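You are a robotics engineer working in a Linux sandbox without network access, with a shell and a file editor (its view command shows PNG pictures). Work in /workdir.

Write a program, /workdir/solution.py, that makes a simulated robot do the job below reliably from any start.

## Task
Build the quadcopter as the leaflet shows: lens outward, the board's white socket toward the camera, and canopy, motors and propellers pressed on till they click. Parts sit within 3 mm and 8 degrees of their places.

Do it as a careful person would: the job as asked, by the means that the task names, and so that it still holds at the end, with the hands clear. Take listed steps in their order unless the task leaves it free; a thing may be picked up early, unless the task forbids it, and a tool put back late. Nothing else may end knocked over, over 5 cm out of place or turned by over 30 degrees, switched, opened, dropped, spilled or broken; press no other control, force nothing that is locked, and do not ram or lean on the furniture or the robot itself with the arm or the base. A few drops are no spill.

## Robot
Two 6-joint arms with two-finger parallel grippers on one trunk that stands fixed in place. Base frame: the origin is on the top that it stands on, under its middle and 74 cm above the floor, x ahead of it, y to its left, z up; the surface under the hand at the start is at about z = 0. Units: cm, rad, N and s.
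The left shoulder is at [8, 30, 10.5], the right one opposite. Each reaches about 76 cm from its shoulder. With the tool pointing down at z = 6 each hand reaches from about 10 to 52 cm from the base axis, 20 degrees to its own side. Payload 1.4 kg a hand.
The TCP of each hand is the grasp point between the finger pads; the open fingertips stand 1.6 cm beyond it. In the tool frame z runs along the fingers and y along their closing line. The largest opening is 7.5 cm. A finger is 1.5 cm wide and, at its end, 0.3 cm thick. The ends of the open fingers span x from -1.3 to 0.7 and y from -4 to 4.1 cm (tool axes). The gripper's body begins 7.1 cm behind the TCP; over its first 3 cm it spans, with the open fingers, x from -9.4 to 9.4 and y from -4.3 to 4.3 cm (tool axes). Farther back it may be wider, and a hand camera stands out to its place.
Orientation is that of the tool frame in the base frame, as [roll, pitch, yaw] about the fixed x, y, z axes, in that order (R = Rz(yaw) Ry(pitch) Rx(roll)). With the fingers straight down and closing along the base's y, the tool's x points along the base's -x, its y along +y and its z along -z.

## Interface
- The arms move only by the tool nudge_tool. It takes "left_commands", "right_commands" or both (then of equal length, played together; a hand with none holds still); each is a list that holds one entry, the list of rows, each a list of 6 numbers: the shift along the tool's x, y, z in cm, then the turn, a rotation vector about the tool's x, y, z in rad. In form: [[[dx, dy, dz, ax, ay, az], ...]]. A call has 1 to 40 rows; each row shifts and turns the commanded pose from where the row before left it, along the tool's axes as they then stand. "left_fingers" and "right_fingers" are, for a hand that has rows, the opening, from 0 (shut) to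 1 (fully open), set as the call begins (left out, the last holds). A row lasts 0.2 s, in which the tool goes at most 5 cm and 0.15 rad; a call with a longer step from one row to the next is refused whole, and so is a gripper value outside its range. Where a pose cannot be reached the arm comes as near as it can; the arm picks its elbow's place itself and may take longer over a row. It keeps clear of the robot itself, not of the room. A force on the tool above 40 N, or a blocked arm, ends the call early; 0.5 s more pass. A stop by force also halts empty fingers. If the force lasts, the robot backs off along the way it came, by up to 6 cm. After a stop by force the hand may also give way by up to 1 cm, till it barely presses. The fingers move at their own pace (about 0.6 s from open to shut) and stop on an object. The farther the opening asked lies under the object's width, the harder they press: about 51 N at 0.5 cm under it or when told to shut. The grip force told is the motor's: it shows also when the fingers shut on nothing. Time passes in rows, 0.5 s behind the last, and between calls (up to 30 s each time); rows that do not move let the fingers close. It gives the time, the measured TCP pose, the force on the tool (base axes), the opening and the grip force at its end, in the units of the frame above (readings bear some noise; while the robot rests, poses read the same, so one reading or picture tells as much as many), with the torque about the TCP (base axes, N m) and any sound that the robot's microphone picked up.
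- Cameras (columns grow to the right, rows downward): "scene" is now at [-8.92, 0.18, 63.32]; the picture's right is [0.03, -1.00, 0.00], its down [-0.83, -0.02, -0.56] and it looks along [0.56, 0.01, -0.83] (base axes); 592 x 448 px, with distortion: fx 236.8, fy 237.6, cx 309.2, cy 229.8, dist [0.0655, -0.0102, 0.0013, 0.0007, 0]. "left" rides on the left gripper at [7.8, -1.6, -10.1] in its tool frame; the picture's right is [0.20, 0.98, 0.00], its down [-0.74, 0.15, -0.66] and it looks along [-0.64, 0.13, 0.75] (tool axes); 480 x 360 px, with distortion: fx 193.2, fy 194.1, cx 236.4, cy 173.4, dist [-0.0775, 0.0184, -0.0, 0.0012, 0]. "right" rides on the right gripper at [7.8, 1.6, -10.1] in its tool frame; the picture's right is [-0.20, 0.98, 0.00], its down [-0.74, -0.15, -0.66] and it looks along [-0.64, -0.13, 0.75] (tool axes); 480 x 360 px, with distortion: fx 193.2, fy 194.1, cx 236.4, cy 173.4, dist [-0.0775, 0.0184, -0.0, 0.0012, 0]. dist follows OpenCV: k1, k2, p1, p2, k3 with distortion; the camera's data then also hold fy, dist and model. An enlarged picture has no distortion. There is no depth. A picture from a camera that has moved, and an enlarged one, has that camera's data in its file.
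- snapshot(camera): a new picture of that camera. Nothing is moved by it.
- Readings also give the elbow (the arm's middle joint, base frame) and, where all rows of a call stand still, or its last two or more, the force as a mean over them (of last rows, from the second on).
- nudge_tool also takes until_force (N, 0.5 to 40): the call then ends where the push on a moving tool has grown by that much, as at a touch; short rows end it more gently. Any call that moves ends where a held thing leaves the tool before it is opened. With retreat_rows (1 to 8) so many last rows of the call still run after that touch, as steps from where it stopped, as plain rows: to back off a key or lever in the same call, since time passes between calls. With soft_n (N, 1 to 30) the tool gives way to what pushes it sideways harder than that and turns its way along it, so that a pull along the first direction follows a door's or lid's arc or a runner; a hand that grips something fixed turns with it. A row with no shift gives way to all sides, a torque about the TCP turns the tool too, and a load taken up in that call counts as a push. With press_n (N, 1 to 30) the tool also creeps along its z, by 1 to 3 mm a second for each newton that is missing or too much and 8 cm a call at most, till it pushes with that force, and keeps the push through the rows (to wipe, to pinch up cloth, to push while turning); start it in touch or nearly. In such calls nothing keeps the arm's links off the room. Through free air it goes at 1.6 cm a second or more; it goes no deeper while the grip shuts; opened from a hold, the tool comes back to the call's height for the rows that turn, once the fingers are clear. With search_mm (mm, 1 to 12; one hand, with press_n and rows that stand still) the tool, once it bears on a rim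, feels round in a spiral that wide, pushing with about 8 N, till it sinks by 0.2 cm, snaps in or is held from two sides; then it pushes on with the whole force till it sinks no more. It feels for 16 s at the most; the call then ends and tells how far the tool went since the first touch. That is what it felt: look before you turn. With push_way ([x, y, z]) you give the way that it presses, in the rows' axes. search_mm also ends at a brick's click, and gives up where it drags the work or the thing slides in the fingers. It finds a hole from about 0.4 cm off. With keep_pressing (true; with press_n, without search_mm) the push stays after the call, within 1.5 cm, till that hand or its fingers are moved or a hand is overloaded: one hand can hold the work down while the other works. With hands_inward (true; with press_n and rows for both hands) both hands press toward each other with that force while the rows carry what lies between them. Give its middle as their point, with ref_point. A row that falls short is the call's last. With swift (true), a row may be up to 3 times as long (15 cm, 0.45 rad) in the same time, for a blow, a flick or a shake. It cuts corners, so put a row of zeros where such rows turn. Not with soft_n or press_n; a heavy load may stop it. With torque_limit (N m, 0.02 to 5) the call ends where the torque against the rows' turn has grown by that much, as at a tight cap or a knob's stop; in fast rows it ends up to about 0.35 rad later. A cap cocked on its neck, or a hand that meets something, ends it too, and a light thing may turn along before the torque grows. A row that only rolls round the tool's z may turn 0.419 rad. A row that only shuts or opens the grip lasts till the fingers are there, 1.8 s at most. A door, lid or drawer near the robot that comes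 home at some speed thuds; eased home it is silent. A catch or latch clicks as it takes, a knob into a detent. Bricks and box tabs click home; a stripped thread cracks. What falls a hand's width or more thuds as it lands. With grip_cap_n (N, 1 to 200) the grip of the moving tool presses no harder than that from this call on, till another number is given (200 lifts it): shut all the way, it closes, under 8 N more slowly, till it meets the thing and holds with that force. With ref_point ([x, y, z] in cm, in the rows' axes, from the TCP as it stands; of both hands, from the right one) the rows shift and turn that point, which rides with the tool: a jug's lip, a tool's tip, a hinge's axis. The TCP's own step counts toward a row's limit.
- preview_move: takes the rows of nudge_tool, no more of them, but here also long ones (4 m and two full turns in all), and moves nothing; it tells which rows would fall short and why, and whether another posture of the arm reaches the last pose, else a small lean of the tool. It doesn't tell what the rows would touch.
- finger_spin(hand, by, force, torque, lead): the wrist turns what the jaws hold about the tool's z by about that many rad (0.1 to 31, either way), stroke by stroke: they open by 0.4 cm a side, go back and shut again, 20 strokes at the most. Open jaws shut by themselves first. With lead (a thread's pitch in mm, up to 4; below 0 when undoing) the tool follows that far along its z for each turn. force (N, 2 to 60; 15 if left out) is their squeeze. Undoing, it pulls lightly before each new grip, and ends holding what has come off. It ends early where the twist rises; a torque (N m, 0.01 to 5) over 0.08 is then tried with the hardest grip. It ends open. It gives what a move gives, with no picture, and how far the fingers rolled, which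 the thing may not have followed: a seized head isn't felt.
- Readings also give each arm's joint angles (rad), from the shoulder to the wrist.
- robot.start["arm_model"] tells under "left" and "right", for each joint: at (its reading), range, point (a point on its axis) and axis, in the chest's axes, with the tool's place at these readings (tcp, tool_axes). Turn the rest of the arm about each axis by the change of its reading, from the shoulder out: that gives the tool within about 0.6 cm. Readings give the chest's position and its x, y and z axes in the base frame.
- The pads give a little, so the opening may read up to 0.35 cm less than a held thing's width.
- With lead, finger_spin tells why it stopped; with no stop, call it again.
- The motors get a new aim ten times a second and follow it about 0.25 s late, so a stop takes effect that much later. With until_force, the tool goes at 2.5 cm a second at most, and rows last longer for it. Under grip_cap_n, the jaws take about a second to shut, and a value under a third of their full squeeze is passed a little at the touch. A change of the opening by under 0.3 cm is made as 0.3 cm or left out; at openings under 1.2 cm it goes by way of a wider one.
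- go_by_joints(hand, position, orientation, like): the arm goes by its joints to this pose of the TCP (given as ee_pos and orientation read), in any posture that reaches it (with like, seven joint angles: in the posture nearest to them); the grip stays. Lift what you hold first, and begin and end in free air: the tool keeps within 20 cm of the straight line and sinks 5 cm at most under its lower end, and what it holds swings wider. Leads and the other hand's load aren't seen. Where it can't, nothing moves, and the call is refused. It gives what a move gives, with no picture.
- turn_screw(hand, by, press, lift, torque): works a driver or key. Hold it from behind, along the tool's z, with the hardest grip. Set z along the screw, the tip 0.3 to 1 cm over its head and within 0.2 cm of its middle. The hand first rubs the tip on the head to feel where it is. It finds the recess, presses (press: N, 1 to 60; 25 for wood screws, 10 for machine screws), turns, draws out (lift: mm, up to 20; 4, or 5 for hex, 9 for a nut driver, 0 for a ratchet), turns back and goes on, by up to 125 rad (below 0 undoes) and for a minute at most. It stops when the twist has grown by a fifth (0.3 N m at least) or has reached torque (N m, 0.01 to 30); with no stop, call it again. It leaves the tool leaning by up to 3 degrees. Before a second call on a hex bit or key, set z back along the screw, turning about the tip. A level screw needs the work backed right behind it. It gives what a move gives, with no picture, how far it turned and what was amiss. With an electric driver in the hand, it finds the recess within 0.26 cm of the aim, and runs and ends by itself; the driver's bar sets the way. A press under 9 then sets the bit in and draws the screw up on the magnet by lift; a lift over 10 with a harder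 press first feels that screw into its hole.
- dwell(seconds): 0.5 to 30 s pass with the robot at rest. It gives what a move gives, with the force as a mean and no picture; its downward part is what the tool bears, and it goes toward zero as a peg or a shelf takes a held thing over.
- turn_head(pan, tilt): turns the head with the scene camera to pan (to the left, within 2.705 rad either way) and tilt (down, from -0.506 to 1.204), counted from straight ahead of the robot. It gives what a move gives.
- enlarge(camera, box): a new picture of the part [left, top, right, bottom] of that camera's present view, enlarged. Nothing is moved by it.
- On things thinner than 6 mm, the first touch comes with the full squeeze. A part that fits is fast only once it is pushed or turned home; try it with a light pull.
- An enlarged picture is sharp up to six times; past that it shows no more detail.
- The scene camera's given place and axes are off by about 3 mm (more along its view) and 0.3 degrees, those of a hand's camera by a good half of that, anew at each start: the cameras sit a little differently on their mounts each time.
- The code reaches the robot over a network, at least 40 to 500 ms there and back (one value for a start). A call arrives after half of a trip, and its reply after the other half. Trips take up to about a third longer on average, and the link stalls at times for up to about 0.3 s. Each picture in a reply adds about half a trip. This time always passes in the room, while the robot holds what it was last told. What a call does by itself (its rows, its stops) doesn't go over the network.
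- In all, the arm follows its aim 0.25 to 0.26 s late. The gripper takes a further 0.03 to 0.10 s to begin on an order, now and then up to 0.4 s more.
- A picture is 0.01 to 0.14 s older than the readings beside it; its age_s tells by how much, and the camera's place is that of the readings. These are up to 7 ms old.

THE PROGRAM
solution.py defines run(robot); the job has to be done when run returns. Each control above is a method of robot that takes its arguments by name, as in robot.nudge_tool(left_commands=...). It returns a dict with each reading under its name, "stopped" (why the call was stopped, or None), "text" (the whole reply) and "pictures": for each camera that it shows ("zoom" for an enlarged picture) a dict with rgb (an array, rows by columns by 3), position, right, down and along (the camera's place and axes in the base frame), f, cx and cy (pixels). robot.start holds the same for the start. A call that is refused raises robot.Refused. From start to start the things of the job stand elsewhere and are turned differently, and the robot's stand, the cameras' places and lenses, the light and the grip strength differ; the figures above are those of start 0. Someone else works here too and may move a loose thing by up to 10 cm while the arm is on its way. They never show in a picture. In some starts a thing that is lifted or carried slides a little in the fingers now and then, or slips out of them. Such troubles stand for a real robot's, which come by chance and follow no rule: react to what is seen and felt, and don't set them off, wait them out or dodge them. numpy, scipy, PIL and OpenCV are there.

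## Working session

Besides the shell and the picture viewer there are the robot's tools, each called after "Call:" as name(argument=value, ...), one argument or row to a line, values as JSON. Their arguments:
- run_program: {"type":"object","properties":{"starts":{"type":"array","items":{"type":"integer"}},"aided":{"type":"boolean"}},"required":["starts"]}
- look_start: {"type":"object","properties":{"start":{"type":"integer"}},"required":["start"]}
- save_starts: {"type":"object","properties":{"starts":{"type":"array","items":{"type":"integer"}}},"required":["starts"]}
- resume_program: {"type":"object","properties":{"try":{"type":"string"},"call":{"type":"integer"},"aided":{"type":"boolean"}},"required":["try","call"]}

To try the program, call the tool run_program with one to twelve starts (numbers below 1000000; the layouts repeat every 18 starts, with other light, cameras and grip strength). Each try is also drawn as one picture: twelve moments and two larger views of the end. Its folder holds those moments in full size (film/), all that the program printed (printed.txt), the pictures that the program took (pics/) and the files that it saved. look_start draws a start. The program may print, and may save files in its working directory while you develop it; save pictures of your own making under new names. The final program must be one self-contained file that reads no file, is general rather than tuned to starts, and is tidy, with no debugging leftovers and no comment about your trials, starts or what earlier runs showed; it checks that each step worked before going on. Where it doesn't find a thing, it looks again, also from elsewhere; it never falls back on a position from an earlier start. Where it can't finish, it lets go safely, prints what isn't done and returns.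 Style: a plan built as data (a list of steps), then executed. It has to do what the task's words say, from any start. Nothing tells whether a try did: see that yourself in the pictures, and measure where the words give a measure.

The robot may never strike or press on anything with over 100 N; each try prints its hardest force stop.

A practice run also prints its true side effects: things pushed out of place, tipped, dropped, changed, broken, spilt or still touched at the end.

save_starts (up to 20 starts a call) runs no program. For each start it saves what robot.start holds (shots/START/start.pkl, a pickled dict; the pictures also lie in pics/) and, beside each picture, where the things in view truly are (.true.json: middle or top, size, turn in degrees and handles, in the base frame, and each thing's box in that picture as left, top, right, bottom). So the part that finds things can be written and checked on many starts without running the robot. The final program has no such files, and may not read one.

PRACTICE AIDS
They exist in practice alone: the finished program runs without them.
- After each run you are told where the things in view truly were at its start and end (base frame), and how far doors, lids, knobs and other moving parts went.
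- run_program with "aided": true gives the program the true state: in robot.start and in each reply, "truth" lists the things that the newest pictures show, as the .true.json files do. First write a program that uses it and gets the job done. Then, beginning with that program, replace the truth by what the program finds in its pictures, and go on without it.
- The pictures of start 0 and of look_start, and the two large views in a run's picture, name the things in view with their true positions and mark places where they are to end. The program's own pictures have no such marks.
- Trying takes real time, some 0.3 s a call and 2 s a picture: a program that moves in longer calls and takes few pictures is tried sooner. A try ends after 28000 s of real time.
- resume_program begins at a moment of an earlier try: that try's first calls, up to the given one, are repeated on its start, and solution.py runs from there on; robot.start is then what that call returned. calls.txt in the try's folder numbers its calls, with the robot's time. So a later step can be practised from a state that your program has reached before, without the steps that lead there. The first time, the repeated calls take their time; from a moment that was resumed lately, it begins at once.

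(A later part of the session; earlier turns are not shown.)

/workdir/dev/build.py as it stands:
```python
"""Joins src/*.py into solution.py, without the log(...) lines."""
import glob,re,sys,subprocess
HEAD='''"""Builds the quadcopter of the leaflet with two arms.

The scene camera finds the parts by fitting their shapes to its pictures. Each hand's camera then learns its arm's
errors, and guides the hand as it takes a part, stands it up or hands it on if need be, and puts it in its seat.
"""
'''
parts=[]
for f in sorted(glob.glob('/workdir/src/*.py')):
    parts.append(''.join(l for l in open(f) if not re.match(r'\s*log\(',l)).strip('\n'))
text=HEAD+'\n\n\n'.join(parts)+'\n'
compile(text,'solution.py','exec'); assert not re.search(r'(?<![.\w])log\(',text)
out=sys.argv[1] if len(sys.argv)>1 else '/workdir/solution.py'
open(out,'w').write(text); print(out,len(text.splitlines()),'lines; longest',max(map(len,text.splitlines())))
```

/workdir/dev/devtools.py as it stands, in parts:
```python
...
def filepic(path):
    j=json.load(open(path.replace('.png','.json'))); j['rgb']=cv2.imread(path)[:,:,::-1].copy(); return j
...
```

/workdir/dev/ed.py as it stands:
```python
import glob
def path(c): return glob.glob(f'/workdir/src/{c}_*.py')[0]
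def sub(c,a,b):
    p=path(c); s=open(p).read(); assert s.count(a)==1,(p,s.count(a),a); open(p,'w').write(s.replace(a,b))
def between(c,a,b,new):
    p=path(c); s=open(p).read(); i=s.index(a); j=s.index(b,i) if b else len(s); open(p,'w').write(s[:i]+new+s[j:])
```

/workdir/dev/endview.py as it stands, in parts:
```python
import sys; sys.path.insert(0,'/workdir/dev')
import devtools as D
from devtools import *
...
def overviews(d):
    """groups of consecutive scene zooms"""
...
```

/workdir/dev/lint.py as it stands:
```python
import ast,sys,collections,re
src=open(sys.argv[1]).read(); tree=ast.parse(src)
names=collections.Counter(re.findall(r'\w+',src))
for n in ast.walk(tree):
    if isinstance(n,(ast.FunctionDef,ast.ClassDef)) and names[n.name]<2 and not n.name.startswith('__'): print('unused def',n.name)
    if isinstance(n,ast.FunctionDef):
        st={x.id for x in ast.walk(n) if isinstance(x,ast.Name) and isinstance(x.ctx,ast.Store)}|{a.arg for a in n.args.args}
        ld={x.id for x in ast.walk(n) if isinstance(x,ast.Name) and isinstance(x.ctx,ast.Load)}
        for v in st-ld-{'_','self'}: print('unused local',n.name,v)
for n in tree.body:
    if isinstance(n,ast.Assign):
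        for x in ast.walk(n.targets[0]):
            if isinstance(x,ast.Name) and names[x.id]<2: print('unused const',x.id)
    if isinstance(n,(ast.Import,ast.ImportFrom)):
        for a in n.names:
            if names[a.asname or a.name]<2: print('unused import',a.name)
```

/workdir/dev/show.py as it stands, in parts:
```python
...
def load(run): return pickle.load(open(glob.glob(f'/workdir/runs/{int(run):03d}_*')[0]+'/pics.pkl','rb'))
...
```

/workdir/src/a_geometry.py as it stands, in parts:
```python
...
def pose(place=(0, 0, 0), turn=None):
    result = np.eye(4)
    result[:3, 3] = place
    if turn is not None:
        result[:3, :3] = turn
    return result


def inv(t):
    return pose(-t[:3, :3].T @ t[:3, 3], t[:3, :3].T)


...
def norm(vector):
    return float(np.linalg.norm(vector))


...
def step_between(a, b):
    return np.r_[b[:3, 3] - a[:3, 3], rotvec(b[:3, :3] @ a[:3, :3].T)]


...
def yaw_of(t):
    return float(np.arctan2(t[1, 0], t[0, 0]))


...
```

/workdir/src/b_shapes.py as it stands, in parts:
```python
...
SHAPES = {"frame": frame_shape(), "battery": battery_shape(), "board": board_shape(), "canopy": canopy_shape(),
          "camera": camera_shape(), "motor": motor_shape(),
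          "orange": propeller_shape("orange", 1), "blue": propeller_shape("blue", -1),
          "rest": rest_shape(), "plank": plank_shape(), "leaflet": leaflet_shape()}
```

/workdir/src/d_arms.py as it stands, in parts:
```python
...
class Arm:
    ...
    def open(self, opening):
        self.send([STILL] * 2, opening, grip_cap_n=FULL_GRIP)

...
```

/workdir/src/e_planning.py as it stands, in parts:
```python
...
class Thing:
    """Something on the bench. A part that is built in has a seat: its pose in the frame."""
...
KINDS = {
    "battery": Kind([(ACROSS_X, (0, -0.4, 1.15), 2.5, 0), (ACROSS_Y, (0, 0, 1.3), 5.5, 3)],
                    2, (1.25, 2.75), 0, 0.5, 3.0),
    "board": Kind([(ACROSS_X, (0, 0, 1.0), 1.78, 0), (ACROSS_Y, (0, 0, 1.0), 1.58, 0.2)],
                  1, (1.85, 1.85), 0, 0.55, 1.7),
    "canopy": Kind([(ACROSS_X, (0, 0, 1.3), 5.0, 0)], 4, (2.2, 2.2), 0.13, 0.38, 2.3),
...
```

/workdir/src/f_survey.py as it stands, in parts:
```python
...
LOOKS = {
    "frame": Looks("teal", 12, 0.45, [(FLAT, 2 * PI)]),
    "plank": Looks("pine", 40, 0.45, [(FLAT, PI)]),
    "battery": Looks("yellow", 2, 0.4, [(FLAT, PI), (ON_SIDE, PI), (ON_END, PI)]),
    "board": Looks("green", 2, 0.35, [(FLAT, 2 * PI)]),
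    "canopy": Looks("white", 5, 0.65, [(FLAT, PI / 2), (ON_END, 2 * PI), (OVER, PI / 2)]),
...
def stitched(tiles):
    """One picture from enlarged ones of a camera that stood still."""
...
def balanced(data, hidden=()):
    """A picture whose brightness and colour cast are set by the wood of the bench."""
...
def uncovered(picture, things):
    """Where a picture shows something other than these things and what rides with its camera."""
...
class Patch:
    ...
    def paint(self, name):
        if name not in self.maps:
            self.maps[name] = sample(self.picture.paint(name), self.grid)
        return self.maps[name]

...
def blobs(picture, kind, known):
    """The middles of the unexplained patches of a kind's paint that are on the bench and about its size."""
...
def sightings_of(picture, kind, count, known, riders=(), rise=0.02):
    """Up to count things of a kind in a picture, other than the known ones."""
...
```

View /workdir/tmp/a.png

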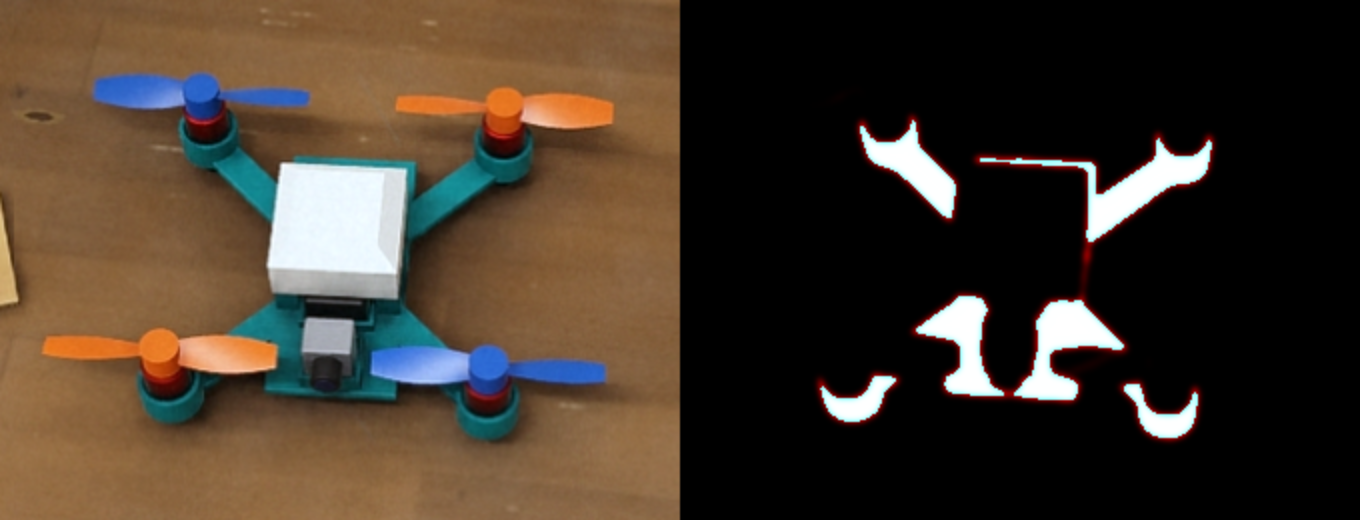

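```bash
cd /workdir && cat > dev/endtest.py <<'E'
import sys; sys.path.insert(0,'/workdir/dev')
from endview import *
from multiprocessing import Pool
cv2.setNumThreads(1)
def one(d):
    pk=sorted(glob.glob(d+'/fits/*.pkl')); out=[]
    surveys=[s for s in (pickle.load(open(f,'rb')) for f in pk) if 'things' in s]
    for o in [o for o in overviews(d) if len(o)>1]:
        o=o[:6]
        s=next((s for s in surveys if s['call']>=o[-1][0]),None)
        if s is None: continue
        things=[]
        for k,p,seat in s['things']:
            if k=='fence': continue
            t=Thing(k,p); t.seat=seat; things.append(t)
        riders=[(t.shape,t.seat) for t in things if t.seat is not None]
        if not riders: continue
        frame=[t for t in things if t.kind=='frame'][0]
        known=[t for t in things if t is not frame and t.seat is None and t.kind not in KINDS]
        pic=balanced(stitched([filepic(f) for c,f in o]))
        f=sightings_of(pic,'frame',1,known,riders)
        if f:
            st=step_between(frame.place,f[0].pose)
            out.append('%d riders s%.2f d%.2f y%.0f'%(len(riders),f[0].score,norm(st[:2]),np.degrees(yaw_of(inv(frame.place)@f[0].pose))))
        else: out.append('%d riders NONE'%len(riders))
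    return d.split('/')[-1],out
if __name__=='__main__':
    with Pool(8) as p:
        for d,o in p.imap(one,sorted(glob.glob('/workdir/runs/039_*')+glob.glob('/workdir/runs/041_*')+glob.glob('/workdir/runs/038_*'))): print(d,' | '.join(o))
E
sed -i 's/^import devtools as D/import devtools as D; D.log=lambda *a:None/' dev/endview.py; nproc; python3 dev/endtest.py > tmp/end_before.txt 2>&1
python3 - <<'E'
import sys; sys.path.insert(0,'/workdir/dev')
from ed import sub
sub('f','''def blobs(picture, kind, known):
    """The middles of the unexplained patches of a kind's paint that are on the bench and about its size."""
    looks, shape = LOOKS[kind], SHAPES[kind]
    mask = (picture.paint(looks.paint, 1.5) > 0.6) * uncovered(picture, known)
''','''def blobs(picture, kind, known, gap):
    """The middles of the unexplained patches of a kind's paint that are on the bench and about its size.

    Pieces that lie less than gap apart count as one patch."""
    looks, shape = LOOKS[kind], SHAPES[kind]
    mask = (picture.paint(looks.paint, 1.5) > 0.6) * uncovered(picture, known)
    size = 2 * int(gap / 2 * picture.f / picture.pose[2, 3]) + 1
    mask = cv2.morphologyEx(mask, cv2.MORPH_CLOSE, np.ones((size, size), np.uint8))
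''')
sub('f','''    found, rated = [], {}
    while len(found) < count:
        pixels = blobs(picture, kind, known)
''','''    found, rated, gaps = [], {}, (0, 5) if riders else (0,)  # what rides on a thing cuts its paint into pieces
    while len(found) < count:
        pixels = [pixel for gap in gaps for pixel in blobs(picture, kind, known, gap)]
''')
E
grep -n "blobs(" src/*.py; python3 dev/endtest.py > tmp/end_after.txt 2>&1; paste -d'\n' tmp/end_before.txt tmp/end_after.txt | awk 'NR%2{a=$0;next}{if(a==$0)print "=",a; else {print "<",a; print ">",$0}}'
```

```text
2
src/f_survey.py:200:def blobs(picture, kind, known, gap):
src/f_survey.py:219:        pixels = [pixel for gap in gaps for pixel in blobs(picture, kind, known, gap)]
< 038_start63 10 riders NONE | 10 riders s0.72 d0.02 y0 | 10 riders NONE | 10 riders NONE
> 038_start63 10 riders s0.82 d0.02 y0 | 10 riders s0.74 d0.02 y0 | 10 riders s0.81 d0.02 y0 | 10 riders s0.67 d0.03 y0
= 039_start100 7 riders s0.48 d0.03 y-0 | 7 riders s0.48 d0.03 y-0 | 7 riders s0.48 d0.03 y-0 | 7 riders s0.48 d0.03 y-0 | 10 riders s0.49 d0.02 y-0 | 12 riders s0.55 d0.03 y0
= 039_start101 12 riders s0.71 d0.01 y-0
= 039_start90 12 riders s0.76 d0.00 y0
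< 039_start91 12 riders s0.78 d0.00 y-0
> 039_start91 12 riders s0.79 d0.00 y-0
< 039_start92 2 riders s0.75 d0.01 y0 | 6 riders s0.70 d0.02 y-0 | 6 riders s0.71 d0.02 y-0 | 8 riders s0.68 d0.01 y-0 | 8 riders s0.68 d0.01 y0 | 12 riders s0.74 d0.02 y0
> 039_start92 2 riders s0.75 d0.01 y0 | 6 riders s0.72 d0.02 y-0 | 6 riders s0.72 d0.02 y-0 | 8 riders s0.73 d0.02 y-0 | 8 riders s0.75 d0.02 y-0 | 12 riders s0.75 d0.02 y0
< 039_start93 12 riders s0.80 d0.00 y0
> 039_start93 12 riders s0.82 d0.00 y0
= 039_start94 12 riders NONE
< 039_start95 4 riders s0.72 d0.00 y0 | 5 riders s0.69 d0.01 y0 | 6 riders s0.69 d0.01 y0 | 7 riders s0.69 d0.00 y0 | 12 riders s0.73 d0.01 y0
> 039_start95 4 riders s0.72 d0.00 y0 | 5 riders s0.72 d0.01 y0 | 6 riders s0.70 d0.01 y0 | 7 riders s0.70 d0.00 y0 | 12 riders s0.74 d0.01 y0
< 039_start96 7 riders NONE | 12 riders NONE
> 039_start96 7 riders s0.62 d0.03 y-0 | 12 riders s0.71 d0.03 y-0
= 039_start97 12 riders s0.76 d0.01 y0
< 039_start98 6 riders s0.78 d0.00 y0 | 6 riders s0.79 d0.00 y-0 | 12 riders s0.80 d0.00 y0
> 039_start98 6 riders s0.81 d0.01 y0 | 6 riders s0.82 d0.00 y-0 | 12 riders s0.80 d0.00 y0
= 039_start99 8 riders s0.78 d0.00 y-0 | 12 riders s0.80 d0.01 y-0
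< 041_start105 12 riders s0.79 d0.00 y0
> 041_start105 12 riders s0.81 d0.00 y0
< 041_start108 7 riders s0.75 d0.00 y-0 | 12 riders s0.76 d0.00 y0
> 041_start108 7 riders s0.75 d0.00 y-0 | 12 riders s0.77 d0.00 y-0
= 041_start114 12 riders s0.78 d0.01 y0
= 041_start115 12 riders s0.79 d0.01 y-0
< 041_start116 12 riders s0.74 d0.00 y0
> 041_start116 12 riders s0.77 d0.00 y-0
= 041_start117 8 riders s0.77 d0.00 y0 | 12 riders s0.79 d0.00 y0
= 041_start118 3 riders NONE | 12 riders NONE
< 041_start119 12 riders s0.78 d0.01 y-0
> 041_start119 12 riders s0.79 d0.01 y-0
< 041_start120 3 riders s0.72 d0.01 y0 | 5 riders s0.71 d0.00 y0 | 6 riders s0.69 d0.01 y0 | 12 riders s0.72 d0.01 y0
> 041_start120 3 riders s0.76 d0.01 y0 | 5 riders s0.71 d0.00 y0 | 6 riders s0.73 d0.01 y0 | 12 riders s0.72 d0.01 y0
< 041_start121 3 riders s0.78 d0.00 y-0 | 6 riders s0.76 d0.00 y0 | 12 riders s0.81 d0.00 y-0
> 041_start121 3 riders s0.81 d0.00 y0 | 6 riders s0.80 d0.00 y-0 | 12 riders s0.81 d0.00 y-0
< 041_start122 12 riders s0.74 d0.01 y0
> 041_start122 12 riders s0.77 d0.01 y0
< 041_start123 12 riders s0.80 d0.00 y0
> 041_start123 12 riders s0.84 d0.00 y-0
```

```bash
cd /workdir && python3 - <<'E'
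import sys; sys.path.insert(0,'/workdir/dev')
from endview import *
for d in ['039_start94','041_start118','039_start100','039_start96','038_start63','041_start123']:
    print(d,[len(o) for o in overviews('/workdir/runs/'+d) if len(o)>1])
E
grep -n "def tile_boxes" -A14 src/*.py
```

```text
039_start94 [12, 13]
041_start118 [12, 12, 12, 13]
039_start100 [12, 12, 12, 12, 12, 12, 13]
039_start96 [15, 15, 16]
038_start63 [2, 2, 2, 2]
041_start123 [8, 9]
src/d_arms.py:92:def tile_boxes(lens, corners, zoom):
src/d_arms.py-93-    """Parts of a camera's view, zoom times smaller than all of it, that together cover some pixels."""
src/d_arms.py-94-    whole = np.array(lens["rgb"].shape[1::-1])
src/d_arms.py-95-    size = whole // zoom
src/d_arms.py-96-    first, last = np.clip(np.min(corners, 0), 0, whole - size), np.clip(np.max(corners, 0), size, whole)
src/d_arms.py-97-    counts = np.maximum(np.ceil((last - first - 6) / (size - 6)), 1).astype(int)
src/d_arms.py-98-    xs, ys = (np.linspace(*row).astype(int) for row in zip(first, last - size, counts))
src/d_arms.py-99-    return [[int(v) for v in (x, y, x + size[0], y + size[1])] for y in ys for x in xs]
src/d_arms.py-100-
src/d_arms.py-101-
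src/d_arms.py-102-def white_balance(lens, mount):
src/d_arms.py-103-    """The gains that make the open fingers grey in a picture of a hand's camera."""
src/d_arms.py-104-    middles = [solid.corners.mean(0) for solid in finger_shape(7.5).solids if solid.corners[0, 2] < 1]
src/d_arms.py-105-    spots = raw_pixels(lens, mount, middles)
src/d_arms.py-106-    grey = np.median(sample(cv2.blur(np.float32(lens["rgb"]), (5, 5)), spots[None])[0], axis=0)
```

```bash
cd /workdir && python3 - <<'E'
s=open('dev/endtest.py').read()
s=s.replace("""    for o in [o for o in overviews(d) if len(o)>1]:
        o=o[:6]
""","""    groups=[o for o in overviews(d) if len(o)>3]
    for o in groups:
        o=o[:len(groups[0])]
""").replace("+glob.glob('/workdir/runs/038_*')","").replace("Pool(8)","Pool(2)")
s=s.replace("def one(d):","""if len(sys.argv)>1:
    _b=D.blobs; D.blobs=lambda p,k,n,g:_b(p,k,n,0)
def one(d):""")
open('dev/endtest.py','w').write(s)
E
python3 dev/endtest.py old > tmp/end_before.txt 2>&1; python3 dev/endtest.py > tmp/end_after.txt 2>&1; grep -c NONE tmp/end_before.txt tmp/end_after.txt; echo; cat tmp/end_after.txt | sed 's/ riders/r/g'; grep NONE tmp/end_before.txt
python3 - <<'E'
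import sys; sys.path.insert(0,'/workdir/dev')
from endview import *
d='/workdir/runs/042_start126'
o=[o for o in overviews(d) if len(o)>1][-1]
pic=balanced(stitched([filepic(f) for c,f in o]))
s=pickle.load(open(sorted(glob.glob('/workdir/runs/041_start123/fits/*.pkl'))[-6],'rb'))
assert 'things' in s, s.keys()
riders=[(SHAPES[k],seat) for k,p,seat in s['things'] if seat is not None]
for f in sightings_of(pic,'frame',1,[],riders): print(f.score,f.pose[:3,3],np.degrees(yaw_of(f.pose)))
E
```

```text
tmp/end_before.txt:0
tmp/end_after.txt:0

039_start100 7r s0.81 d0.00 y-0 | 7r s0.81 d0.00 y-0 | 7r s0.82 d0.00 y-0 | 7r s0.82 d0.00 y-0 | 10r s0.82 d0.00 y0 | 12r s0.82 d0.00 y0
039_start101 12r s0.71 d0.00 y0
039_start90 12r s0.75 d0.00 y0
039_start91 12r s0.81 d0.00 y0
039_start92 2r s0.81 d0.00 y-0 | 6r s0.80 d0.00 y0 | 6r s0.81 d0.00 y0 | 8r s0.78 d0.00 y0 | 8r s0.77 d0.00 y0 | 12r s0.79 d0.00 y0
039_start93 12r s0.82 d0.00 y0
039_start94 12r s0.82 d0.00 y-0
039_start95 4r s0.80 d0.00 y0 | 5r s0.77 d0.00 y0 | 6r s0.75 d0.00 y0 | 7r s0.77 d0.00 y0 | 12r s0.81 d0.00 y0
039_start96 7r s0.76 d0.00 y-0 | 12r s0.78 d0.01 y-0
039_start97 12r s0.81 d0.00 y0
039_start98 6r s0.81 d0.00 y0 | 6r s0.82 d0.00 y-0 | 12r s0.80 d0.00 y-0
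039_start99 8r s0.80 d0.00 y0 | 12r s0.82 d0.00 y0
041_start105 12r s0.81 d0.00 y0
041_start108 7r s0.75 d0.00 y-0 | 12r s0.77 d0.00 y-0
041_start114 12r s0.78 d0.00 y-0
041_start115 12r s0.84 d0.00 y0
041_start116 12r s0.74 d0.00 y-0
041_start117 8r s0.82 d0.00 y-0 | 12r s0.83 d0.00 y0
041_start118 3r s0.79 d0.00 y0 | 12r s0.84 d0.00 y0
041_start119 12r s0.78 d0.00 y-0
041_start120 3r s0.81 d0.00 y-0 | 5r s0.81 d0.00 y0 | 6r s0.80 d0.00 y0 | 12r s0.78 d0.00 y-0
041_start121 3r s0.81 d0.00 y0 | 6r s0.80 d0.00 y-0 | 12r s0.81 d0.00 y-0
041_start122 12r s0.75 d0.00 y0
041_start123 12r s0.84 d0.00 y-0
0.79561615 [31.489 10.811 -0.004] -86.46578655877377
```

```bash
cd /workdir && python3 dev/build.py && python3 dev/lint.py solution.py; cp solution.py tmp/built_043.py; diff tmp/built_042.py solution.py
```

```text
/workdir/solution.py 2017 lines; longest 120
unused def run
unused local landing start
1341,1342c1341,1344
< def blobs(picture, kind, known):
<     """The middles of the unexplained patches of a kind's paint that are on the bench and about its size."""
---
> def blobs(picture, kind, known, gap):
>     """The middles of the unexplained patches of a kind's paint that are on the bench and about its size.
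> 
>     Pieces that lie less than gap apart count as one patch."""
1344a1347,1348
>     size = 2 * int(gap / 2 * picture.f / picture.pose[2, 3]) + 1
>     mask = cv2.morphologyEx(mask, cv2.MORPH_CLOSE, np.ones((size, size), np.uint8))
1354c1358
<     found, rated = [], {}
---
>     found, rated, gaps = [], {}, (0, 5) if riders else (0,)  # what rides on a thing cuts its paint into pieces
1356c1360
<         pixels = blobs(picture, kind, known)
---
>         pixels = [pixel for gap in gaps for pixel in blobs(picture, kind, known, gap)]
```

Call:
run_program(
  starts=[126,136,137,138,139,140,141,142,143,144,145,146],
)

```text
start 126: the program ran to its end; ended at 749 s after 647 calls; force stops 0; side effects: none; picture: runs/043_start126/film.png
truly, at the start (base frame, cm): quadcopter frame middle [31.3, 10.9, 2.0], turned -85.0 degrees; flight battery middle [20.2, 25.4, 0.8], turned 55.0 degrees; flight board middle [30.6, 27.8, 1.9], turned -68.0 degrees; quadcopter motor middle [17.7, 3.0, 0.9], turned -11.0 degrees; quadcopter motor middle [38.2, 44.3, 0.9], turned -13.0 degrees; quadcopter motor middle [42.3, 33.1, 0.9], turned -11.0 degrees; quadcopter motor middle [16.8, 17.7, 0.9], turned 158.0 degrees; orange propeller middle [29.3, -3.1, 0.6], turned -118.0 degrees; blue propeller middle [14.1, -6.6, 0.6], turned -10.0 degrees; orange propeller middle [44.9, 2.2, 0.6], turned 130.0 degrees; blue propeller middle [33.7, -29.1, 1.5], turned -109.0 degrees; white canopy middle [46.5, 13.1, 1.3], turned -85.0 degrees; board rest middle [30.6, 27.8, 0.7], turned -68.0 degrees; propeller board middle [33.0, -19.6, 0.8], turned -120.0 degrees; quadcopter leaflet middle [61.8, 6.7, 13.3], turned -89.0 degrees
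truly, at the end (base frame, cm): quadcopter frame middle [31.4, 10.9, 2.0], turned -86.0 degrees; flight battery middle [31.4, 10.9, 2.4], turned -86.0 degrees; flight board middle [31.3, 10.9, 4.1], turned -86.0 degrees; flight camera middle [26.2, 10.5, 2.8], turned -86.0 degrees; quadcopter motor middle [25.6, 4.2, 3.1], turned 6.0 degrees; quadcopter motor middle [37.1, 17.5, 3.1], turned 69.0 degrees; quadcopter motor middle [38.0, 5.2, 3.1], turned 93.0 degrees; quadcopter motor middle [24.7, 16.6, 3.1], turned 154.0 degrees; orange propeller middle [24.7, 16.6, 4.4], turned -85.0 degrees; blue propeller middle [25.6, 4.2, 4.4], turned -86.0 degrees; orange propeller middle [38.0, 5.2, 4.4], turned 95.0 degrees; blue propeller middle [37.1, 17.5, 4.4], turned -85.0 degrees; white canopy middle [31.4, 10.9, 4.5], turned -85.0 degrees; board rest middle [30.6, 27.8, 0.7], turned -68.0 degrees; propeller board middle [33.0, -19.6, 0.8], turned -120.0 degrees
front left motor: the motor is not where it was
The quadcopter is built.

start 136: the program ran to its end; ended at 781 s after 656 calls; force stops 0; side effects: none; picture: runs/043_start136/film.png
truly, at the start (base frame, cm): quadcopter frame middle [15.3, -3.4, 2.0], turned -1.0 degrees; flight battery middle [35.9, 28.8, 0.8], turned -34.0 degrees; flight board middle [40.1, 8.1, 1.9], turned -94.0 degrees; flight camera middle [34.4, -5.8, 1.2], turned -121.0 degrees; quadcopter motor middle [46.6, -23.6, 0.9], turned -145.0 degrees; quadcopter motor middle [29.3, -6.7, 0.9], turned 25.0 degrees; quadcopter motor middle [21.7, 9.2, 0.9], turned -98.0 degrees; quadcopter motor middle [44.3, -6.1, 0.9], turned 19.0 degrees; orange propeller middle [54.4, -35.7, 0.6], turned 20.0 degrees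; blue propeller middle [14.5, -46.8, 0.6], turned 17.0 degrees; orange propeller middle [20.4, -18.4, 0.6], turned 171.0 degrees; blue propeller middle [44.1, -34.5, 0.6], turned -104.0 degrees; white canopy middle [40.9, -16.6, 1.3], turned 155.0 degrees; propeller board middle [34.8, -34.5, 0.8], turned -90.0 degrees; board rest middle [40.1, 8.1, 0.7], turned -94.0 degrees; quadcopter leaflet middle [61.5, -7.8, 13.3], turned -92.0 degrees
truly, at the end (base frame, cm): quadcopter frame middle [15.4, -3.3, 2.0], turned -1.0 degrees; flight battery middle [15.4, -3.3, 2.4], turned 179.0 degrees; flight board middle [15.3, -3.2, 4.1], turned -1.0 degrees; flight camera middle [15.3, -8.5, 2.8], turned -1.0 degrees; quadcopter motor middle [9.3, 3.1, 3.1], turned 64.0 degrees; quadcopter motor middle [9.1, -9.3, 3.1], turned -34.0 degrees; quadcopter motor middle [21.5, -9.6, 3.1], turned 78.0 degrees; quadcopter motor middle [21.7, 2.8, 3.1], turned -149.0 degrees; orange propeller middle [21.7, 2.8, 4.4], turned -1.0 degrees; blue propeller middle [9.3, 3.1, 4.4], turned 179.0 degrees; orange propeller middle [9.1, -9.3, 4.4], turned -1.0 degrees; blue propeller middle [21.5, -9.6, 4.4], turned -1.0 degrees; white canopy middle [15.4, -3.3, 4.5], turned 179.0 degrees; propeller board middle [34.8, -34.5, 0.8], turned -90.0 degrees; board rest middle [40.1, 8.1, 0.7], turned -94.0 degrees; scrap tray middle [18.8, 56.5, 1.1], turned -90.0 degrees
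rear left propeller: the orange does not go in as it is held
The quadcopter is built.

start 137: the program ran to its end; ended at 663 s after 596 calls; force stops 0; side effects: none; picture: runs/043_start137/film.png
truly, at the start (base frame, cm): quadcopter frame middle [16.7, 2.6, 2.0], turned 81.0 degrees; flight battery middle [27.6, 20.5, 0.8], turned 106.0 degrees; flight board middle [39.2, 24.1, 1.9], turned -99.0 degrees; flight camera middle [17.4, 15.6, 1.2], turned -130.0 degrees; quadcopter motor middle [24.9, 31.3, 0.9], turned 29.0 degrees; quadcopter motor middle [12.0, 16.6, 0.9], turned -60.0 degrees; quadcopter motor middle [41.9, 15.0, 0.9], turned 63.0 degrees; orange propeller middle [19.8, -11.8, 0.6], turned -112.0 degrees; blue propeller middle [43.4, -27.9, 0.6], turned 95.0 degrees; orange propeller middle [36.7, 2.6, 0.6], turned 142.0 degrees; blue propeller middle [24.1, -37.4, 0.6], turned 12.0 degrees; white canopy middle [12.4, -16.0, 1.3], turned -86.0 degrees; board rest middle [39.2, 24.1, 0.7], turned -99.0 degrees; propeller board middle [29.8, -19.5, 0.8], turned -90.0 degrees; quadcopter leaflet middle [55.9, 5.0, 13.3], turned -90.0 degrees
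truly, at the end (base frame, cm): quadcopter frame middle [16.7, 2.7, 2.0], turned 80.0 degrees; flight battery middle [16.6, 2.7, 2.4], turned 80.0 degrees; flight board middle [16.7, 2.6, 4.1], turned 80.0 degrees; flight camera middle [21.8, 1.8, 2.8], turned 80.0 degrees; quadcopter motor middle [11.6, 9.8, 3.1], turned -88.0 degrees; quadcopter motor middle [21.7, -4.5, 3.1], turned -92.0 degrees; quadcopter motor middle [9.5, -2.4, 3.1], turned -46.0 degrees; quadcopter motor middle [23.9, 7.7, 3.1], turned 123.0 degrees; orange propeller middle [21.7, -4.5, 4.4], turned -100.0 degrees; blue propeller middle [23.9, 7.7, 4.4], turned 80.0 degrees; orange propeller middle [11.6, 9.8, 4.4], turned 80.0 degrees; blue propeller middle [9.5, -2.4, 4.4], turned 80.0 degrees; white canopy middle [16.7, 2.7, 4.5], turned -100.0 degrees; propeller board middle [29.8, -19.5, 0.8], turned -90.0 degrees; board rest middle [39.2, 24.1, 0.7], turned -99.0 degrees
canopy over the board: the canopy is not where it was
The quadcopter is built.

start 138: the program ran to its end; ended at 600 s after 592 calls; force stops 0; side effects: none; picture: runs/043_start138/film.png
truly, at the start (base frame, cm): quadcopter frame middle [24.6, -3.2, 2.0], turned 97.0 degrees; flight battery middle [39.7, 27.2, 0.8], turned -6.0 degrees; flight board middle [33.9, 10.0, 1.9], turned -89.0 degrees; flight camera middle [23.8, 21.9, 1.2], turned 98.0 degrees; quadcopter motor middle [38.8, 16.8, 0.9], turned 175.0 degrees; quadcopter motor middle [32.5, 29.2, 0.9], turned -155.0 degrees; quadcopter motor middle [31.2, 22.3, 0.9], turned -36.0 degrees; quadcopter motor middle [31.4, 17.1, 0.9], turned -80.0 degrees; orange propeller middle [33.8, -36.0, 1.5], turned 13.0 degrees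; blue propeller middle [18.7, -19.2, 0.6], turned 114.0 degrees; orange propeller middle [43.7, -7.5, 0.6], turned -28.0 degrees; blue propeller middle [45.2, 1.4, 0.6], turned 160.0 degrees; white canopy middle [53.4, -28.8, 1.3], turned 86.0 degrees; propeller board middle [33.0, -24.9, 0.8], turned -96.0 degrees; board rest middle [33.9, 10.0, 0.7], turned -89.0 degrees; quadcopter leaflet middle [62.2, 0.8, 13.3], turned -90.0 degrees
truly, at the end (base frame, cm): quadcopter frame middle [24.7, -3.3, 2.0], turned 97.0 degrees; flight battery middle [24.7, -3.3, 2.4], turned -83.0 degrees; flight board middle [24.7, -3.2, 4.1], turned 97.0 degrees; flight camera middle [29.8, -2.6, 2.8], turned 97.0 degrees; quadcopter motor middle [30.1, 3.6, 3.1], turned -73.0 degrees; quadcopter motor middle [19.3, -10.2, 3.1], turned 51.0 degrees; quadcopter motor middle [17.8, 2.1, 3.1], turned -99.0 degrees; quadcopter motor middle [31.6, -8.7, 3.1], turned 93.0 degrees; orange propeller middle [17.8, 2.1, 4.4], turned 97.0 degrees; blue propeller middle [19.3, -10.2, 4.4], turned 96.0 degrees; orange propeller middle [31.6, -8.7, 4.4], turned 97.0 degrees; blue propeller middle [30.1, 3.6, 4.4], turned 97.0 degrees; white canopy middle [24.7, -3.3, 4.5], turned -173.0 degrees; propeller board middle [33.0, -24.9, 0.8], turned -96.0 degrees; board rest middle [33.9, 10.0, 0.7], turned -89.0 degrees
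The quadcopter is built.

start 139: the program ran to its end; ended at 669 s after 655 calls; force stops 0; side effects: none; picture: runs/043_start139/film.png
truly, at the start (base frame, cm): quadcopter frame middle [33.0, 14.2, 2.0], turned -93.0 degrees; flight battery middle [20.9, 36.8, 0.8], turned -150.0 degrees; flight board middle [37.4, 32.6, 1.9], turned -99.0 degrees; flight camera middle [47.5, 11.1, 1.2], turned -43.0 degrees; quadcopter motor middle [12.5, 11.1, 0.9], turned 112.0 degrees; quadcopter motor middle [18.5, 26.1, 0.9], turned 120.0 degrees; quadcopter motor middle [45.1, 27.7, 0.9], turned 116.0 degrees; quadcopter motor middle [47.4, 0.0, 0.9], turned 4.0 degrees; orange propeller middle [31.8, -12.6, 1.5], turned -69.0 degrees; blue propeller middle [24.8, -16.0, 0.6], turned -3.0 degrees; orange propeller middle [21.0, 1.5, 0.6], turned 73.0 degrees; blue propeller middle [51.9, -18.8, 0.6], turned 78.0 degrees; white canopy middle [44.5, -7.7, 1.3], turned -99.0 degrees; board rest middle [37.4, 32.6, 0.7], turned -99.0 degrees; propeller board middle [32.7, -11.6, 0.8], turned -84.0 degrees; quadcopter leaflet middle [61.4, 12.4, 13.3], turned -90.0 degrees
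truly, at the end (base frame, cm): quadcopter frame middle [33.2, 14.1, 2.0], turned -93.0 degrees; flight battery middle [33.2, 14.1, 2.4], turned -93.0 degrees; flight board middle [33.2, 14.1, 4.1], turned -92.0 degrees; flight camera middle [28.0, 14.2, 2.8], turned -93.0 degrees; quadcopter motor middle [26.7, 8.1, 3.1], turned -87.0 degrees; quadcopter motor middle [27.3, 20.5, 3.1], turned 74.0 degrees; quadcopter motor middle [39.6, 20.0, 3.1], turned 140.0 degrees; quadcopter motor middle [39.1, 7.6, 3.1], turned 90.0 degrees; orange propeller middle [39.1, 7.6, 4.4], turned -94.0 degrees; blue propeller middle [26.7, 8.1, 4.4], turned 87.0 degrees; orange propeller middle [27.3, 20.5, 4.4], turned -92.0 degrees; blue propeller middle [39.6, 20.0, 4.4], turned -92.0 degrees; white canopy middle [33.2, 14.1, 4.5], turned -3.0 degrees; board rest middle [37.4, 32.6, 0.7], turned -99.0 degrees; propeller board middle [32.7, -11.6, 0.8], turned -84.0 degrees
The quadcopter is built.

start 140: the program ran to its end; ended at 696 s after 676 calls; force stops 0; side effects: none; picture: runs/043_start140/film.png
truly, at the start (base frame, cm): quadcopter frame middle [36.7, -7.7, 2.0], turned -102.0 degrees; flight battery middle [11.6, -8.7, 0.8], turned -58.0 degrees; flight board middle [38.5, 9.8, 1.9], turned -80.0 degrees; flight camera middle [10.8, 16.4, 1.2], turned 64.0 degrees; quadcopter motor middle [45.2, 14.7, 0.9], turned -110.0 degrees; quadcopter motor middle [22.5, -1.6, 0.9], turned -114.0 degrees; quadcopter motor middle [16.0, 5.2, 0.9], turned 73.0 degrees; quadcopter motor middle [20.7, -6.6, 0.9], turned -101.0 degrees; orange propeller middle [47.6, -45.6, 0.6], turned -16.0 degrees; blue propeller middle [21.1, -33.2, 0.6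], turned -68.0 degrees; orange propeller middle [43.9, -36.0, 0.6], turned 58.0 degrees; blue propeller middle [16.9, -20.3, 0.6], turned 42.0 degrees; white canopy middle [45.0, -23.9, 1.3], turned -73.0 degrees; propeller board middle [34.8, -34.5, 0.8], turned -90.0 degrees; board rest middle [38.5, 9.8, 0.7], turned -80.0 degrees; quadcopter leaflet middle [62.0, -7.2, 13.3], turned -89.0 degrees
truly, at the end (base frame, cm): quadcopter frame middle [36.8, -7.7, 2.0], turned -102.0 degrees; flight battery middle [36.8, -7.6, 2.4], turned -102.0 degrees; flight board middle [36.8, -7.6, 4.1], turned -102.0 degrees; flight camera middle [31.6, -6.6, 2.8], turned -102.0 degrees; quadcopter motor middle [41.6, -15.0, 3.1], turned 174.0 degrees; quadcopter motor middle [31.9, -0.4, 3.1], turned 63.0 degrees; quadcopter motor middle [44.1, -2.8, 3.1], turned -30.0 degrees; quadcopter motor middle [29.4, -12.5, 3.1], turned -132.0 degrees; orange propeller middle [41.6, -15.0, 4.4], turned 78.0 degrees; blue propeller middle [44.1, -2.8, 4.4], turned 78.0 degrees; orange propeller middle [31.9, -0.4, 4.4], turned 78.0 degrees; blue propeller middle [29.4, -12.5, 4.4], turned 78.0 degrees; white canopy middle [36.8, -7.7, 4.5], turned -12.0 degrees; propeller board middle [34.8, -34.5, 0.8], turned -90.0 degrees; board rest middle [38.5, 9.8, 0.7], turned -80.0 degrees
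front right motor: the motor is not where it was
front left propeller: the right arm fell short
The quadcopter is built.

start 141: the program ran to its end; ended at 806 s after 696 calls; force stops 0; side effects: none; picture: runs/043_start141/film.png
truly, at the start (base frame, cm): quadcopter frame middle [38.7, 7.7, 2.0], turned 81.0 degrees; flight battery middle [36.9, 35.3, 0.8], turned 96.0 degrees; flight board middle [39.7, 25.6, 1.9], turned -116.0 degrees; flight camera middle [22.2, 1.0, 1.2], turned -150.0 degrees; quadcopter motor middle [47.9, 37.2, 0.9], turned 30.0 degrees; quadcopter motor middle [14.8, 29.5, 0.9], turned 35.0 degrees; quadcopter motor middle [27.6, 11.8, 0.9], turned 98.0 degrees; quadcopter motor middle [12.9, 12.3, 0.9], turned -164.0 degrees; orange propeller middle [21.1, 16.0, 0.6], turned 104.0 degrees; blue propeller middle [26.3, -9.6, 0.6], turned 0.0 degrees; orange propeller middle [22.1, -30.2, 0.6], turned -6.0 degrees; blue propeller middle [15.5, 5.3, 0.6], turned 0.0 degrees; white canopy middle [51.7, -19.3, 1.3], turned 131.0 degrees; board rest middle [39.7, 25.6, 0.7], turned -116.0 degrees; propeller board middle [34.8, -14.5, 0.8], turned -90.0 degrees; quadcopter leaflet middle [60.3, 11.1, 13.3], turned -89.0 degrees
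truly, at the end (base frame, cm): quadcopter frame middle [39.1, 7.8, 2.0], turned 83.0 degrees; flight battery middle [39.2, 7.8, 2.4], turned 83.0 degrees; flight board middle [39.1, 7.8, 4.1], turned 82.0 degrees; flight camera middle [44.3, 7.1, 2.8], turned 82.0 degrees; quadcopter motor middle [46.1, 13.1, 3.1], turned -137.0 degrees; quadcopter motor middle [32.2, 2.5, 3.1], turned 33.0 degrees; quadcopter motor middle [44.5, 0.8, 3.1], turned -85.0 degrees; quadcopter motor middle [33.8, 14.7, 3.1], turned 94.0 degrees; orange propeller middle [44.5, 0.8, 4.4], turned 82.0 degrees; blue propeller middle [46.1, 13.1, 4.4], turned -97.0 degrees; orange propeller middle [33.8, 14.7, 4.4], turned -98.0 degrees; blue propeller middle [32.2, 2.5, 4.4], turned -98.0 degrees; white canopy middle [39.1, 7.8, 4.5], turned 173.0 degrees; board rest middle [39.7, 25.6, 0.7], turned -116.0 degrees; propeller board middle [34.8, -14.5, 0.8], turned -90.0 degrees
rear right motor: the left arm was stopped: stopped in row 9 (left hand): the held thing left the tool; the commanded pose is now the measured one
The quadcopter is built.

start 142: the program ran to its end; ended at 743 s after 655 calls; force stops 0; side effects: none; picture: runs/043_start142/film.png
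truly, at the start (base frame, cm): quadcopter frame middle [17.5, 4.9, 2.0], turned -170.0 degrees; flight battery middle [44.1, 3.3, 0.8], turned -7.0 degrees; flight board middle [32.0, 20.3, 1.9], turned -88.0 degrees; flight camera middle [46.2, 20.9, 1.2], turned -28.0 degrees; quadcopter motor middle [18.5, 21.4, 0.9], turned -83.0 degrees; quadcopter motor middle [13.9, 22.4, 0.9], turned 47.0 degrees; quadcopter motor middle [43.6, 26.8, 0.9], turned 119.0 degrees; quadcopter motor middle [32.6, -1.5, 0.9], turned 14.0 degrees; orange propeller middle [44.5, -21.4, 0.6], turned 122.0 degrees; blue propeller middle [19.4, -15.6, 0.6], turned 23.0 degrees; orange propeller middle [24.3, -36.5, 0.6], turned 35.0 degrees; blue propeller middle [47.5, -36.3, 0.6], turned 54.0 degrees; white canopy middle [39.8, -5.7, 1.3], turned 74.0 degrees; propeller board middle [34.8, -24.5, 0.8], turned -90.0 degrees; board rest middle [32.0, 20.3, 0.7], turned -88.0 degrees; quadcopter leaflet middle [60.2, 4.1, 13.3], turned -92.0 degrees
truly, at the end (base frame, cm): quadcopter frame middle [17.4, 5.0, 2.0], turned -170.0 degrees; flight battery middle [17.5, 5.0, 2.4], turned -170.0 degrees; flight board middle [17.4, 5.0, 4.1], turned -170.0 degrees; flight camera middle [16.6, 10.1, 2.8], turned -171.0 degrees; quadcopter motor middle [22.5, 12.1, 3.1], turned 89.0 degrees; quadcopter motor middle [10.3, 10.1, 3.1], turned -105.0 degrees; quadcopter motor middle [24.6, -0.1, 3.1], turned 162.0 degrees; quadcopter motor middle [12.4, -2.2, 3.1], turned 143.0 degrees; orange propeller middle [22.5, 12.1, 4.4], turned -171.0 degrees; blue propeller middle [10.3, 10.1, 4.4], turned 9.0 degrees; orange propeller middle [12.4, -2.2, 4.4], turned -171.0 degrees; blue propeller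 middle [24.6, -0.1, 4.4], turned 10.0 degrees; white canopy middle [17.4, 5.0, 4.5], turned -171.0 degrees; propeller board middle [34.8, -24.5, 0.8], turned -90.0 degrees; board rest middle [32.0, 20.3, 0.7], turned -88.0 degrees
canopy over the board: the canopy is not where it was
The quadcopter is built.

start 143: the program ran to its end; ended at 776 s after 732 calls; force stops 0; side effects: none; picture: runs/043_start143/film.png
truly, at the start (base frame, cm): quadcopter frame middle [30.3, 10.0, 2.0], turned -90.0 degrees; flight battery middle [34.4, 22.2, 0.8], turned -79.0 degrees; flight board middle [37.4, 31.7, 1.9], turned -77.0 degrees; flight camera middle [44.0, 24.6, 1.2], turned 45.0 degrees; quadcopter motor middle [20.2, -0.6, 0.9], turned -74.0 degrees; quadcopter motor middle [24.7, 22.7, 0.9], turned -41.0 degrees; quadcopter motor middle [46.1, 7.8, 0.9], turned 178.0 degrees; quadcopter motor middle [33.1, 41.4, 0.9], turned 164.0 degrees; orange propeller middle [36.8, -4.0, 1.3], turned -68.0 degrees; blue propeller middle [38.7, -24.9, 1.5], turned 111.0 degrees; orange propeller middle [11.8, -15.8, 0.6], turned -1.0 degrees; blue propeller middle [17.7, -7.1, 0.6], turned -23.0 degrees; white canopy middle [46.0, -11.1, 1.3], turned -31.0 degrees; board rest middle [37.4, 31.7, 0.7], turned -77.0 degrees; propeller board middle [35.1, -15.6, 0.8], turned -91.0 degrees; quadcopter leaflet middle [62.0, 9.2, 13.3], turned -89.0 degrees
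truly, at the end (base frame, cm): quadcopter frame middle [30.3, 10.1, 2.0], turned -90.0 degrees; flight battery middle [30.3, 10.0, 2.4], turned -90.0 degrees; flight board middle [30.4, 10.1, 4.1], turned -90.0 degrees; flight camera middle [25.1, 10.0, 2.8], turned -90.0 degrees; quadcopter motor middle [24.2, 3.8, 3.1], turned -150.0 degrees; quadcopter motor middle [24.1, 16.2, 3.1], turned 150.0 degrees; quadcopter motor middle [36.6, 3.9, 3.1], turned -138.0 degrees; quadcopter motor middle [36.5, 16.3, 3.1], turned 78.0 degrees; orange propeller middle [24.1, 16.2, 4.4], turned -90.0 degrees; blue propeller middle [36.5, 16.3, 4.4], turned 91.0 degrees; orange propeller middle [36.6, 3.9, 4.4], turned -91.0 degrees; blue propeller middle [24.2, 3.8, 4.4], turned -90.0 degrees; white canopy middle [30.3, 10.1, 4.5], turned -1.0 degrees; board rest middle [37.4, 31.7, 0.7], turned -77.0 degrees; propeller board middle [35.1, -15.6, 0.8], turned -91.0 degrees
front right motor: the left arm was stopped: stopped in row 4 (left hand): the held thing left the tool; the commanded pose is now the measured one
front right motor: the motor is not where it was
rear right motor: the left arm was stopped: stopped in row 4 (left hand): the held thing left the tool; the commanded pose is now the measured one
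The quadcopter is built.

start 144: the program ran to its end; ended at 712 s after 671 calls; force stops 0; side effects: none; picture: runs/043_start144/film.png
truly, at the start (base frame, cm): quadcopter frame middle [31.3, 10.9, 2.0], turned -85.0 degrees; flight battery middle [20.2, 25.4, 0.8], turned 55.0 degrees; flight board middle [30.6, 27.8, 1.9], turned -68.0 degrees; quadcopter motor middle [17.7, 3.0, 0.9], turned -11.0 degrees; quadcopter motor middle [38.2, 44.3, 0.9], turned -13.0 degrees; quadcopter motor middle [42.3, 33.1, 0.9], turned -11.0 degrees; quadcopter motor middle [16.8, 17.7, 0.9], turned 158.0 degrees; orange propeller middle [29.3, -3.1, 0.6], turned -118.0 degrees; blue propeller middle [14.1, -6.6, 0.6], turned -10.0 degrees; orange propeller middle [44.9, 2.2, 0.6], turned 130.0 degrees; blue propeller middle [33.7, -29.1, 1.5], turned -109.0 degrees; white canopy middle [46.5, 13.1, 1.3], turned -85.0 degrees; board rest middle [30.6, 27.8, 0.7], turned -68.0 degrees; propeller board middle [33.0, -19.6, 0.8], turned -120.0 degrees; quadcopter leaflet middle [61.8, 6.7, 13.3], turned -89.0 degrees
truly, at the end (base frame, cm): quadcopter frame middle [31.4, 10.6, 2.0], turned -85.0 degrees; flight battery middle [31.4, 10.6, 2.4], turned 95.0 degrees; flight board middle [31.4, 10.6, 4.1], turned -86.0 degrees; flight camera middle [26.3, 10.2, 2.8], turned -85.0 degrees; quadcopter motor middle [25.7, 3.9, 3.1], turned 129.0 degrees; quadcopter motor middle [37.1, 17.3, 3.1], turned -79.0 degrees; quadcopter motor middle [38.1, 4.9, 3.1], turned 173.0 degrees; quadcopter motor middle [24.7, 16.3, 3.1], turned 150.0 degrees; orange propeller middle [24.7, 16.3, 4.4], turned -85.0 degrees; blue propeller middle [25.7,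 3.9, 4.4], turned -85.0 degrees; orange propeller middle [38.1, 4.9, 4.4], turned 95.0 degrees; blue propeller middle [37.1, 17.3, 4.4], turned -85.0 degrees; white canopy middle [31.4, 10.6, 4.5], turned -85.0 degrees; board rest middle [30.6, 27.8, 0.7], turned -68.0 degrees; propeller board middle [33.0, -19.6, 0.8], turned -120.0 degrees
battery into its tray: the battery is not where it was
The quadcopter is built.

start 145: the program ran to its end; ended at 791 s after 653 calls; force stops 0; side effects: none; picture: runs/043_start145/film.png
truly, at the start (base frame, cm): quadcopter frame middle [22.8, 7.4, 2.0], turned -81.0 degrees; flight battery middle [31.4, 34.0, 0.8], turned 176.0 degrees; flight board middle [36.0, 24.3, 1.9], turned -122.0 degrees; flight camera middle [23.3, 33.1, 1.2], turned 50.0 degrees; quadcopter motor middle [38.2, 15.3, 0.9], turned -116.0 degrees; quadcopter motor middle [44.7, 46.0, 0.9], turned 5.0 degrees; quadcopter motor middle [34.6, 9.6, 0.9], turned 155.0 degrees; quadcopter motor middle [46.6, 17.0, 0.9], turned 178.0 degrees; orange propeller middle [42.4, -29.5, 0.6], turned 14.0 degrees; blue propeller middle [17.6, -15.4, 0.6], turned -137.0 degrees; orange propeller middle [40.9, 4.0, 0.6], turned -96.0 degrees; blue propeller middle [34.0, -13.8, 1.5], turned 95.0 degrees; white canopy middle [46.1, -1.6, 1.3], turned -90.0 degrees; board rest middle [36.0, 24.3, 0.7], turned -122.0 degrees; propeller board middle [34.8, -14.5, 0.8], turned -90.0 degrees; quadcopter leaflet middle [60.9, 10.0, 13.3], turned -90.0 degrees
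truly, at the end (base frame, cm): quadcopter frame middle [22.9, 7.2, 2.0], turned -82.0 degrees; flight battery middle [22.8, 7.2, 2.4], turned 98.0 degrees; flight board middle [22.8, 7.2, 4.1], turned -82.0 degrees; flight camera middle [17.8, 6.5, 2.8], turned -82.0 degrees; quadcopter motor middle [17.6, 0.2, 3.1], turned -180.0 degrees; quadcopter motor middle [28.1, 14.2, 3.1], turned -127.0 degrees; quadcopter motor middle [15.9, 12.5, 3.1], turned -117.0 degrees; quadcopter motor middle [29.9, 2.0, 3.1], turned -114.0 degrees; orange propeller middle [29.9, 2.0, 4.4], turned 98.0 degrees; blue propeller middle [17.6, 0.2, 4.4], turned 98.0 degrees; orange propeller middle [15.9, 12.5, 4.4], turned -82.0 degrees; blue propeller middle [28.1, 14.2, 4.4], turned 99.0 degrees; white canopy middle [22.9, 7.2, 4.5], turned -171.0 degrees; board rest middle [36.0, 24.3, 0.7], turned -122.0 degrees; propeller board middle [34.8, -14.5, 0.8], turned -90.0 degrees
front left motor: the left arm was stopped: stopped in row 9 (left hand): the held thing left the tool; the commanded pose is now the measured one
The quadcopter is built.

start 146: the program ran to its end; ended at 708 s after 607 calls; force stops 0; side effects: none; picture: runs/043_start146/film.png
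truly, at the start (base frame, cm): quadcopter frame middle [17.4, -2.9, 2.0], turned 89.0 degrees; flight battery middle [13.3, 10.2, 0.8], turned -75.0 degrees; flight board middle [38.9, 20.5, 1.9], turned -106.0 degrees; flight camera middle [32.4, 16.5, 1.2], turned 5.0 degrees; quadcopter motor middle [40.4, -2.6, 0.9], turned -32.0 degrees; quadcopter motor middle [31.6, 8.1, 0.9], turned -39.0 degrees; quadcopter motor middle [32.0, 29.3, 0.9], turned -79.0 degrees; quadcopter motor middle [27.4, 14.7, 0.9], turned 151.0 degrees; orange propeller middle [13.9, -20.5, 0.6], turned 4.0 degrees; blue propeller middle [27.9, -21.7, 1.5], turned -114.0 degrees; orange propeller middle [38.7, -10.5, 0.6], turned -173.0 degrees; blue propeller middle [21.7, -18.3, 0.6], turned -89.0 degrees; white canopy middle [43.6, -27.7, 1.3], turned -166.0 degrees; board rest middle [38.9, 20.5, 0.7], turned -106.0 degrees; propeller board middle [30.8, -25.6, 0.8], turned -88.0 degrees; quadcopter leaflet middle [56.4, 0.8, 13.3], turned -91.0 degrees
truly, at the end (base frame, cm): quadcopter frame middle [17.6, -2.9, 2.0], turned 88.0 degrees; flight battery middle [17.5, -2.8, 2.4], turned 88.0 degrees; flight board middle [17.6, -2.8, 4.1], turned 88.0 degrees; flight camera middle [22.8, -3.1, 2.8], turned 88.0 degrees; quadcopter motor middle [23.6, -9.3, 3.1], turned 110.0 degrees; quadcopter motor middle [24.0, 3.1, 3.1], turned 151.0 degrees; quadcopter motor middle [11.2, -8.9, 3.1], turned 173.0 degrees; quadcopter motor middle [11.6, 3.5, 3.1], turned -1.0 degrees; orange propeller middle [23.6, -9.3, 4.4], turned 88.0 degrees; blue propeller middle [11.2, -8.9, 4.4], turned -92.0 degrees; orange propeller middle [11.6, 3.5, 4.4], turned -92.0 degrees; blue propeller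 middle [24.0, 3.1, 4.4], turned 89.0 degrees; white canopy middle [17.6, -2.9, 4.5], turned -92.0 degrees; propeller board middle [30.8, -25.6, 0.8], turned -88.0 degrees; board rest middle [38.9, 20.5, 0.7], turned -106.0 degrees
front left motor: the motor is not where it was
The quadcopter is built.
```

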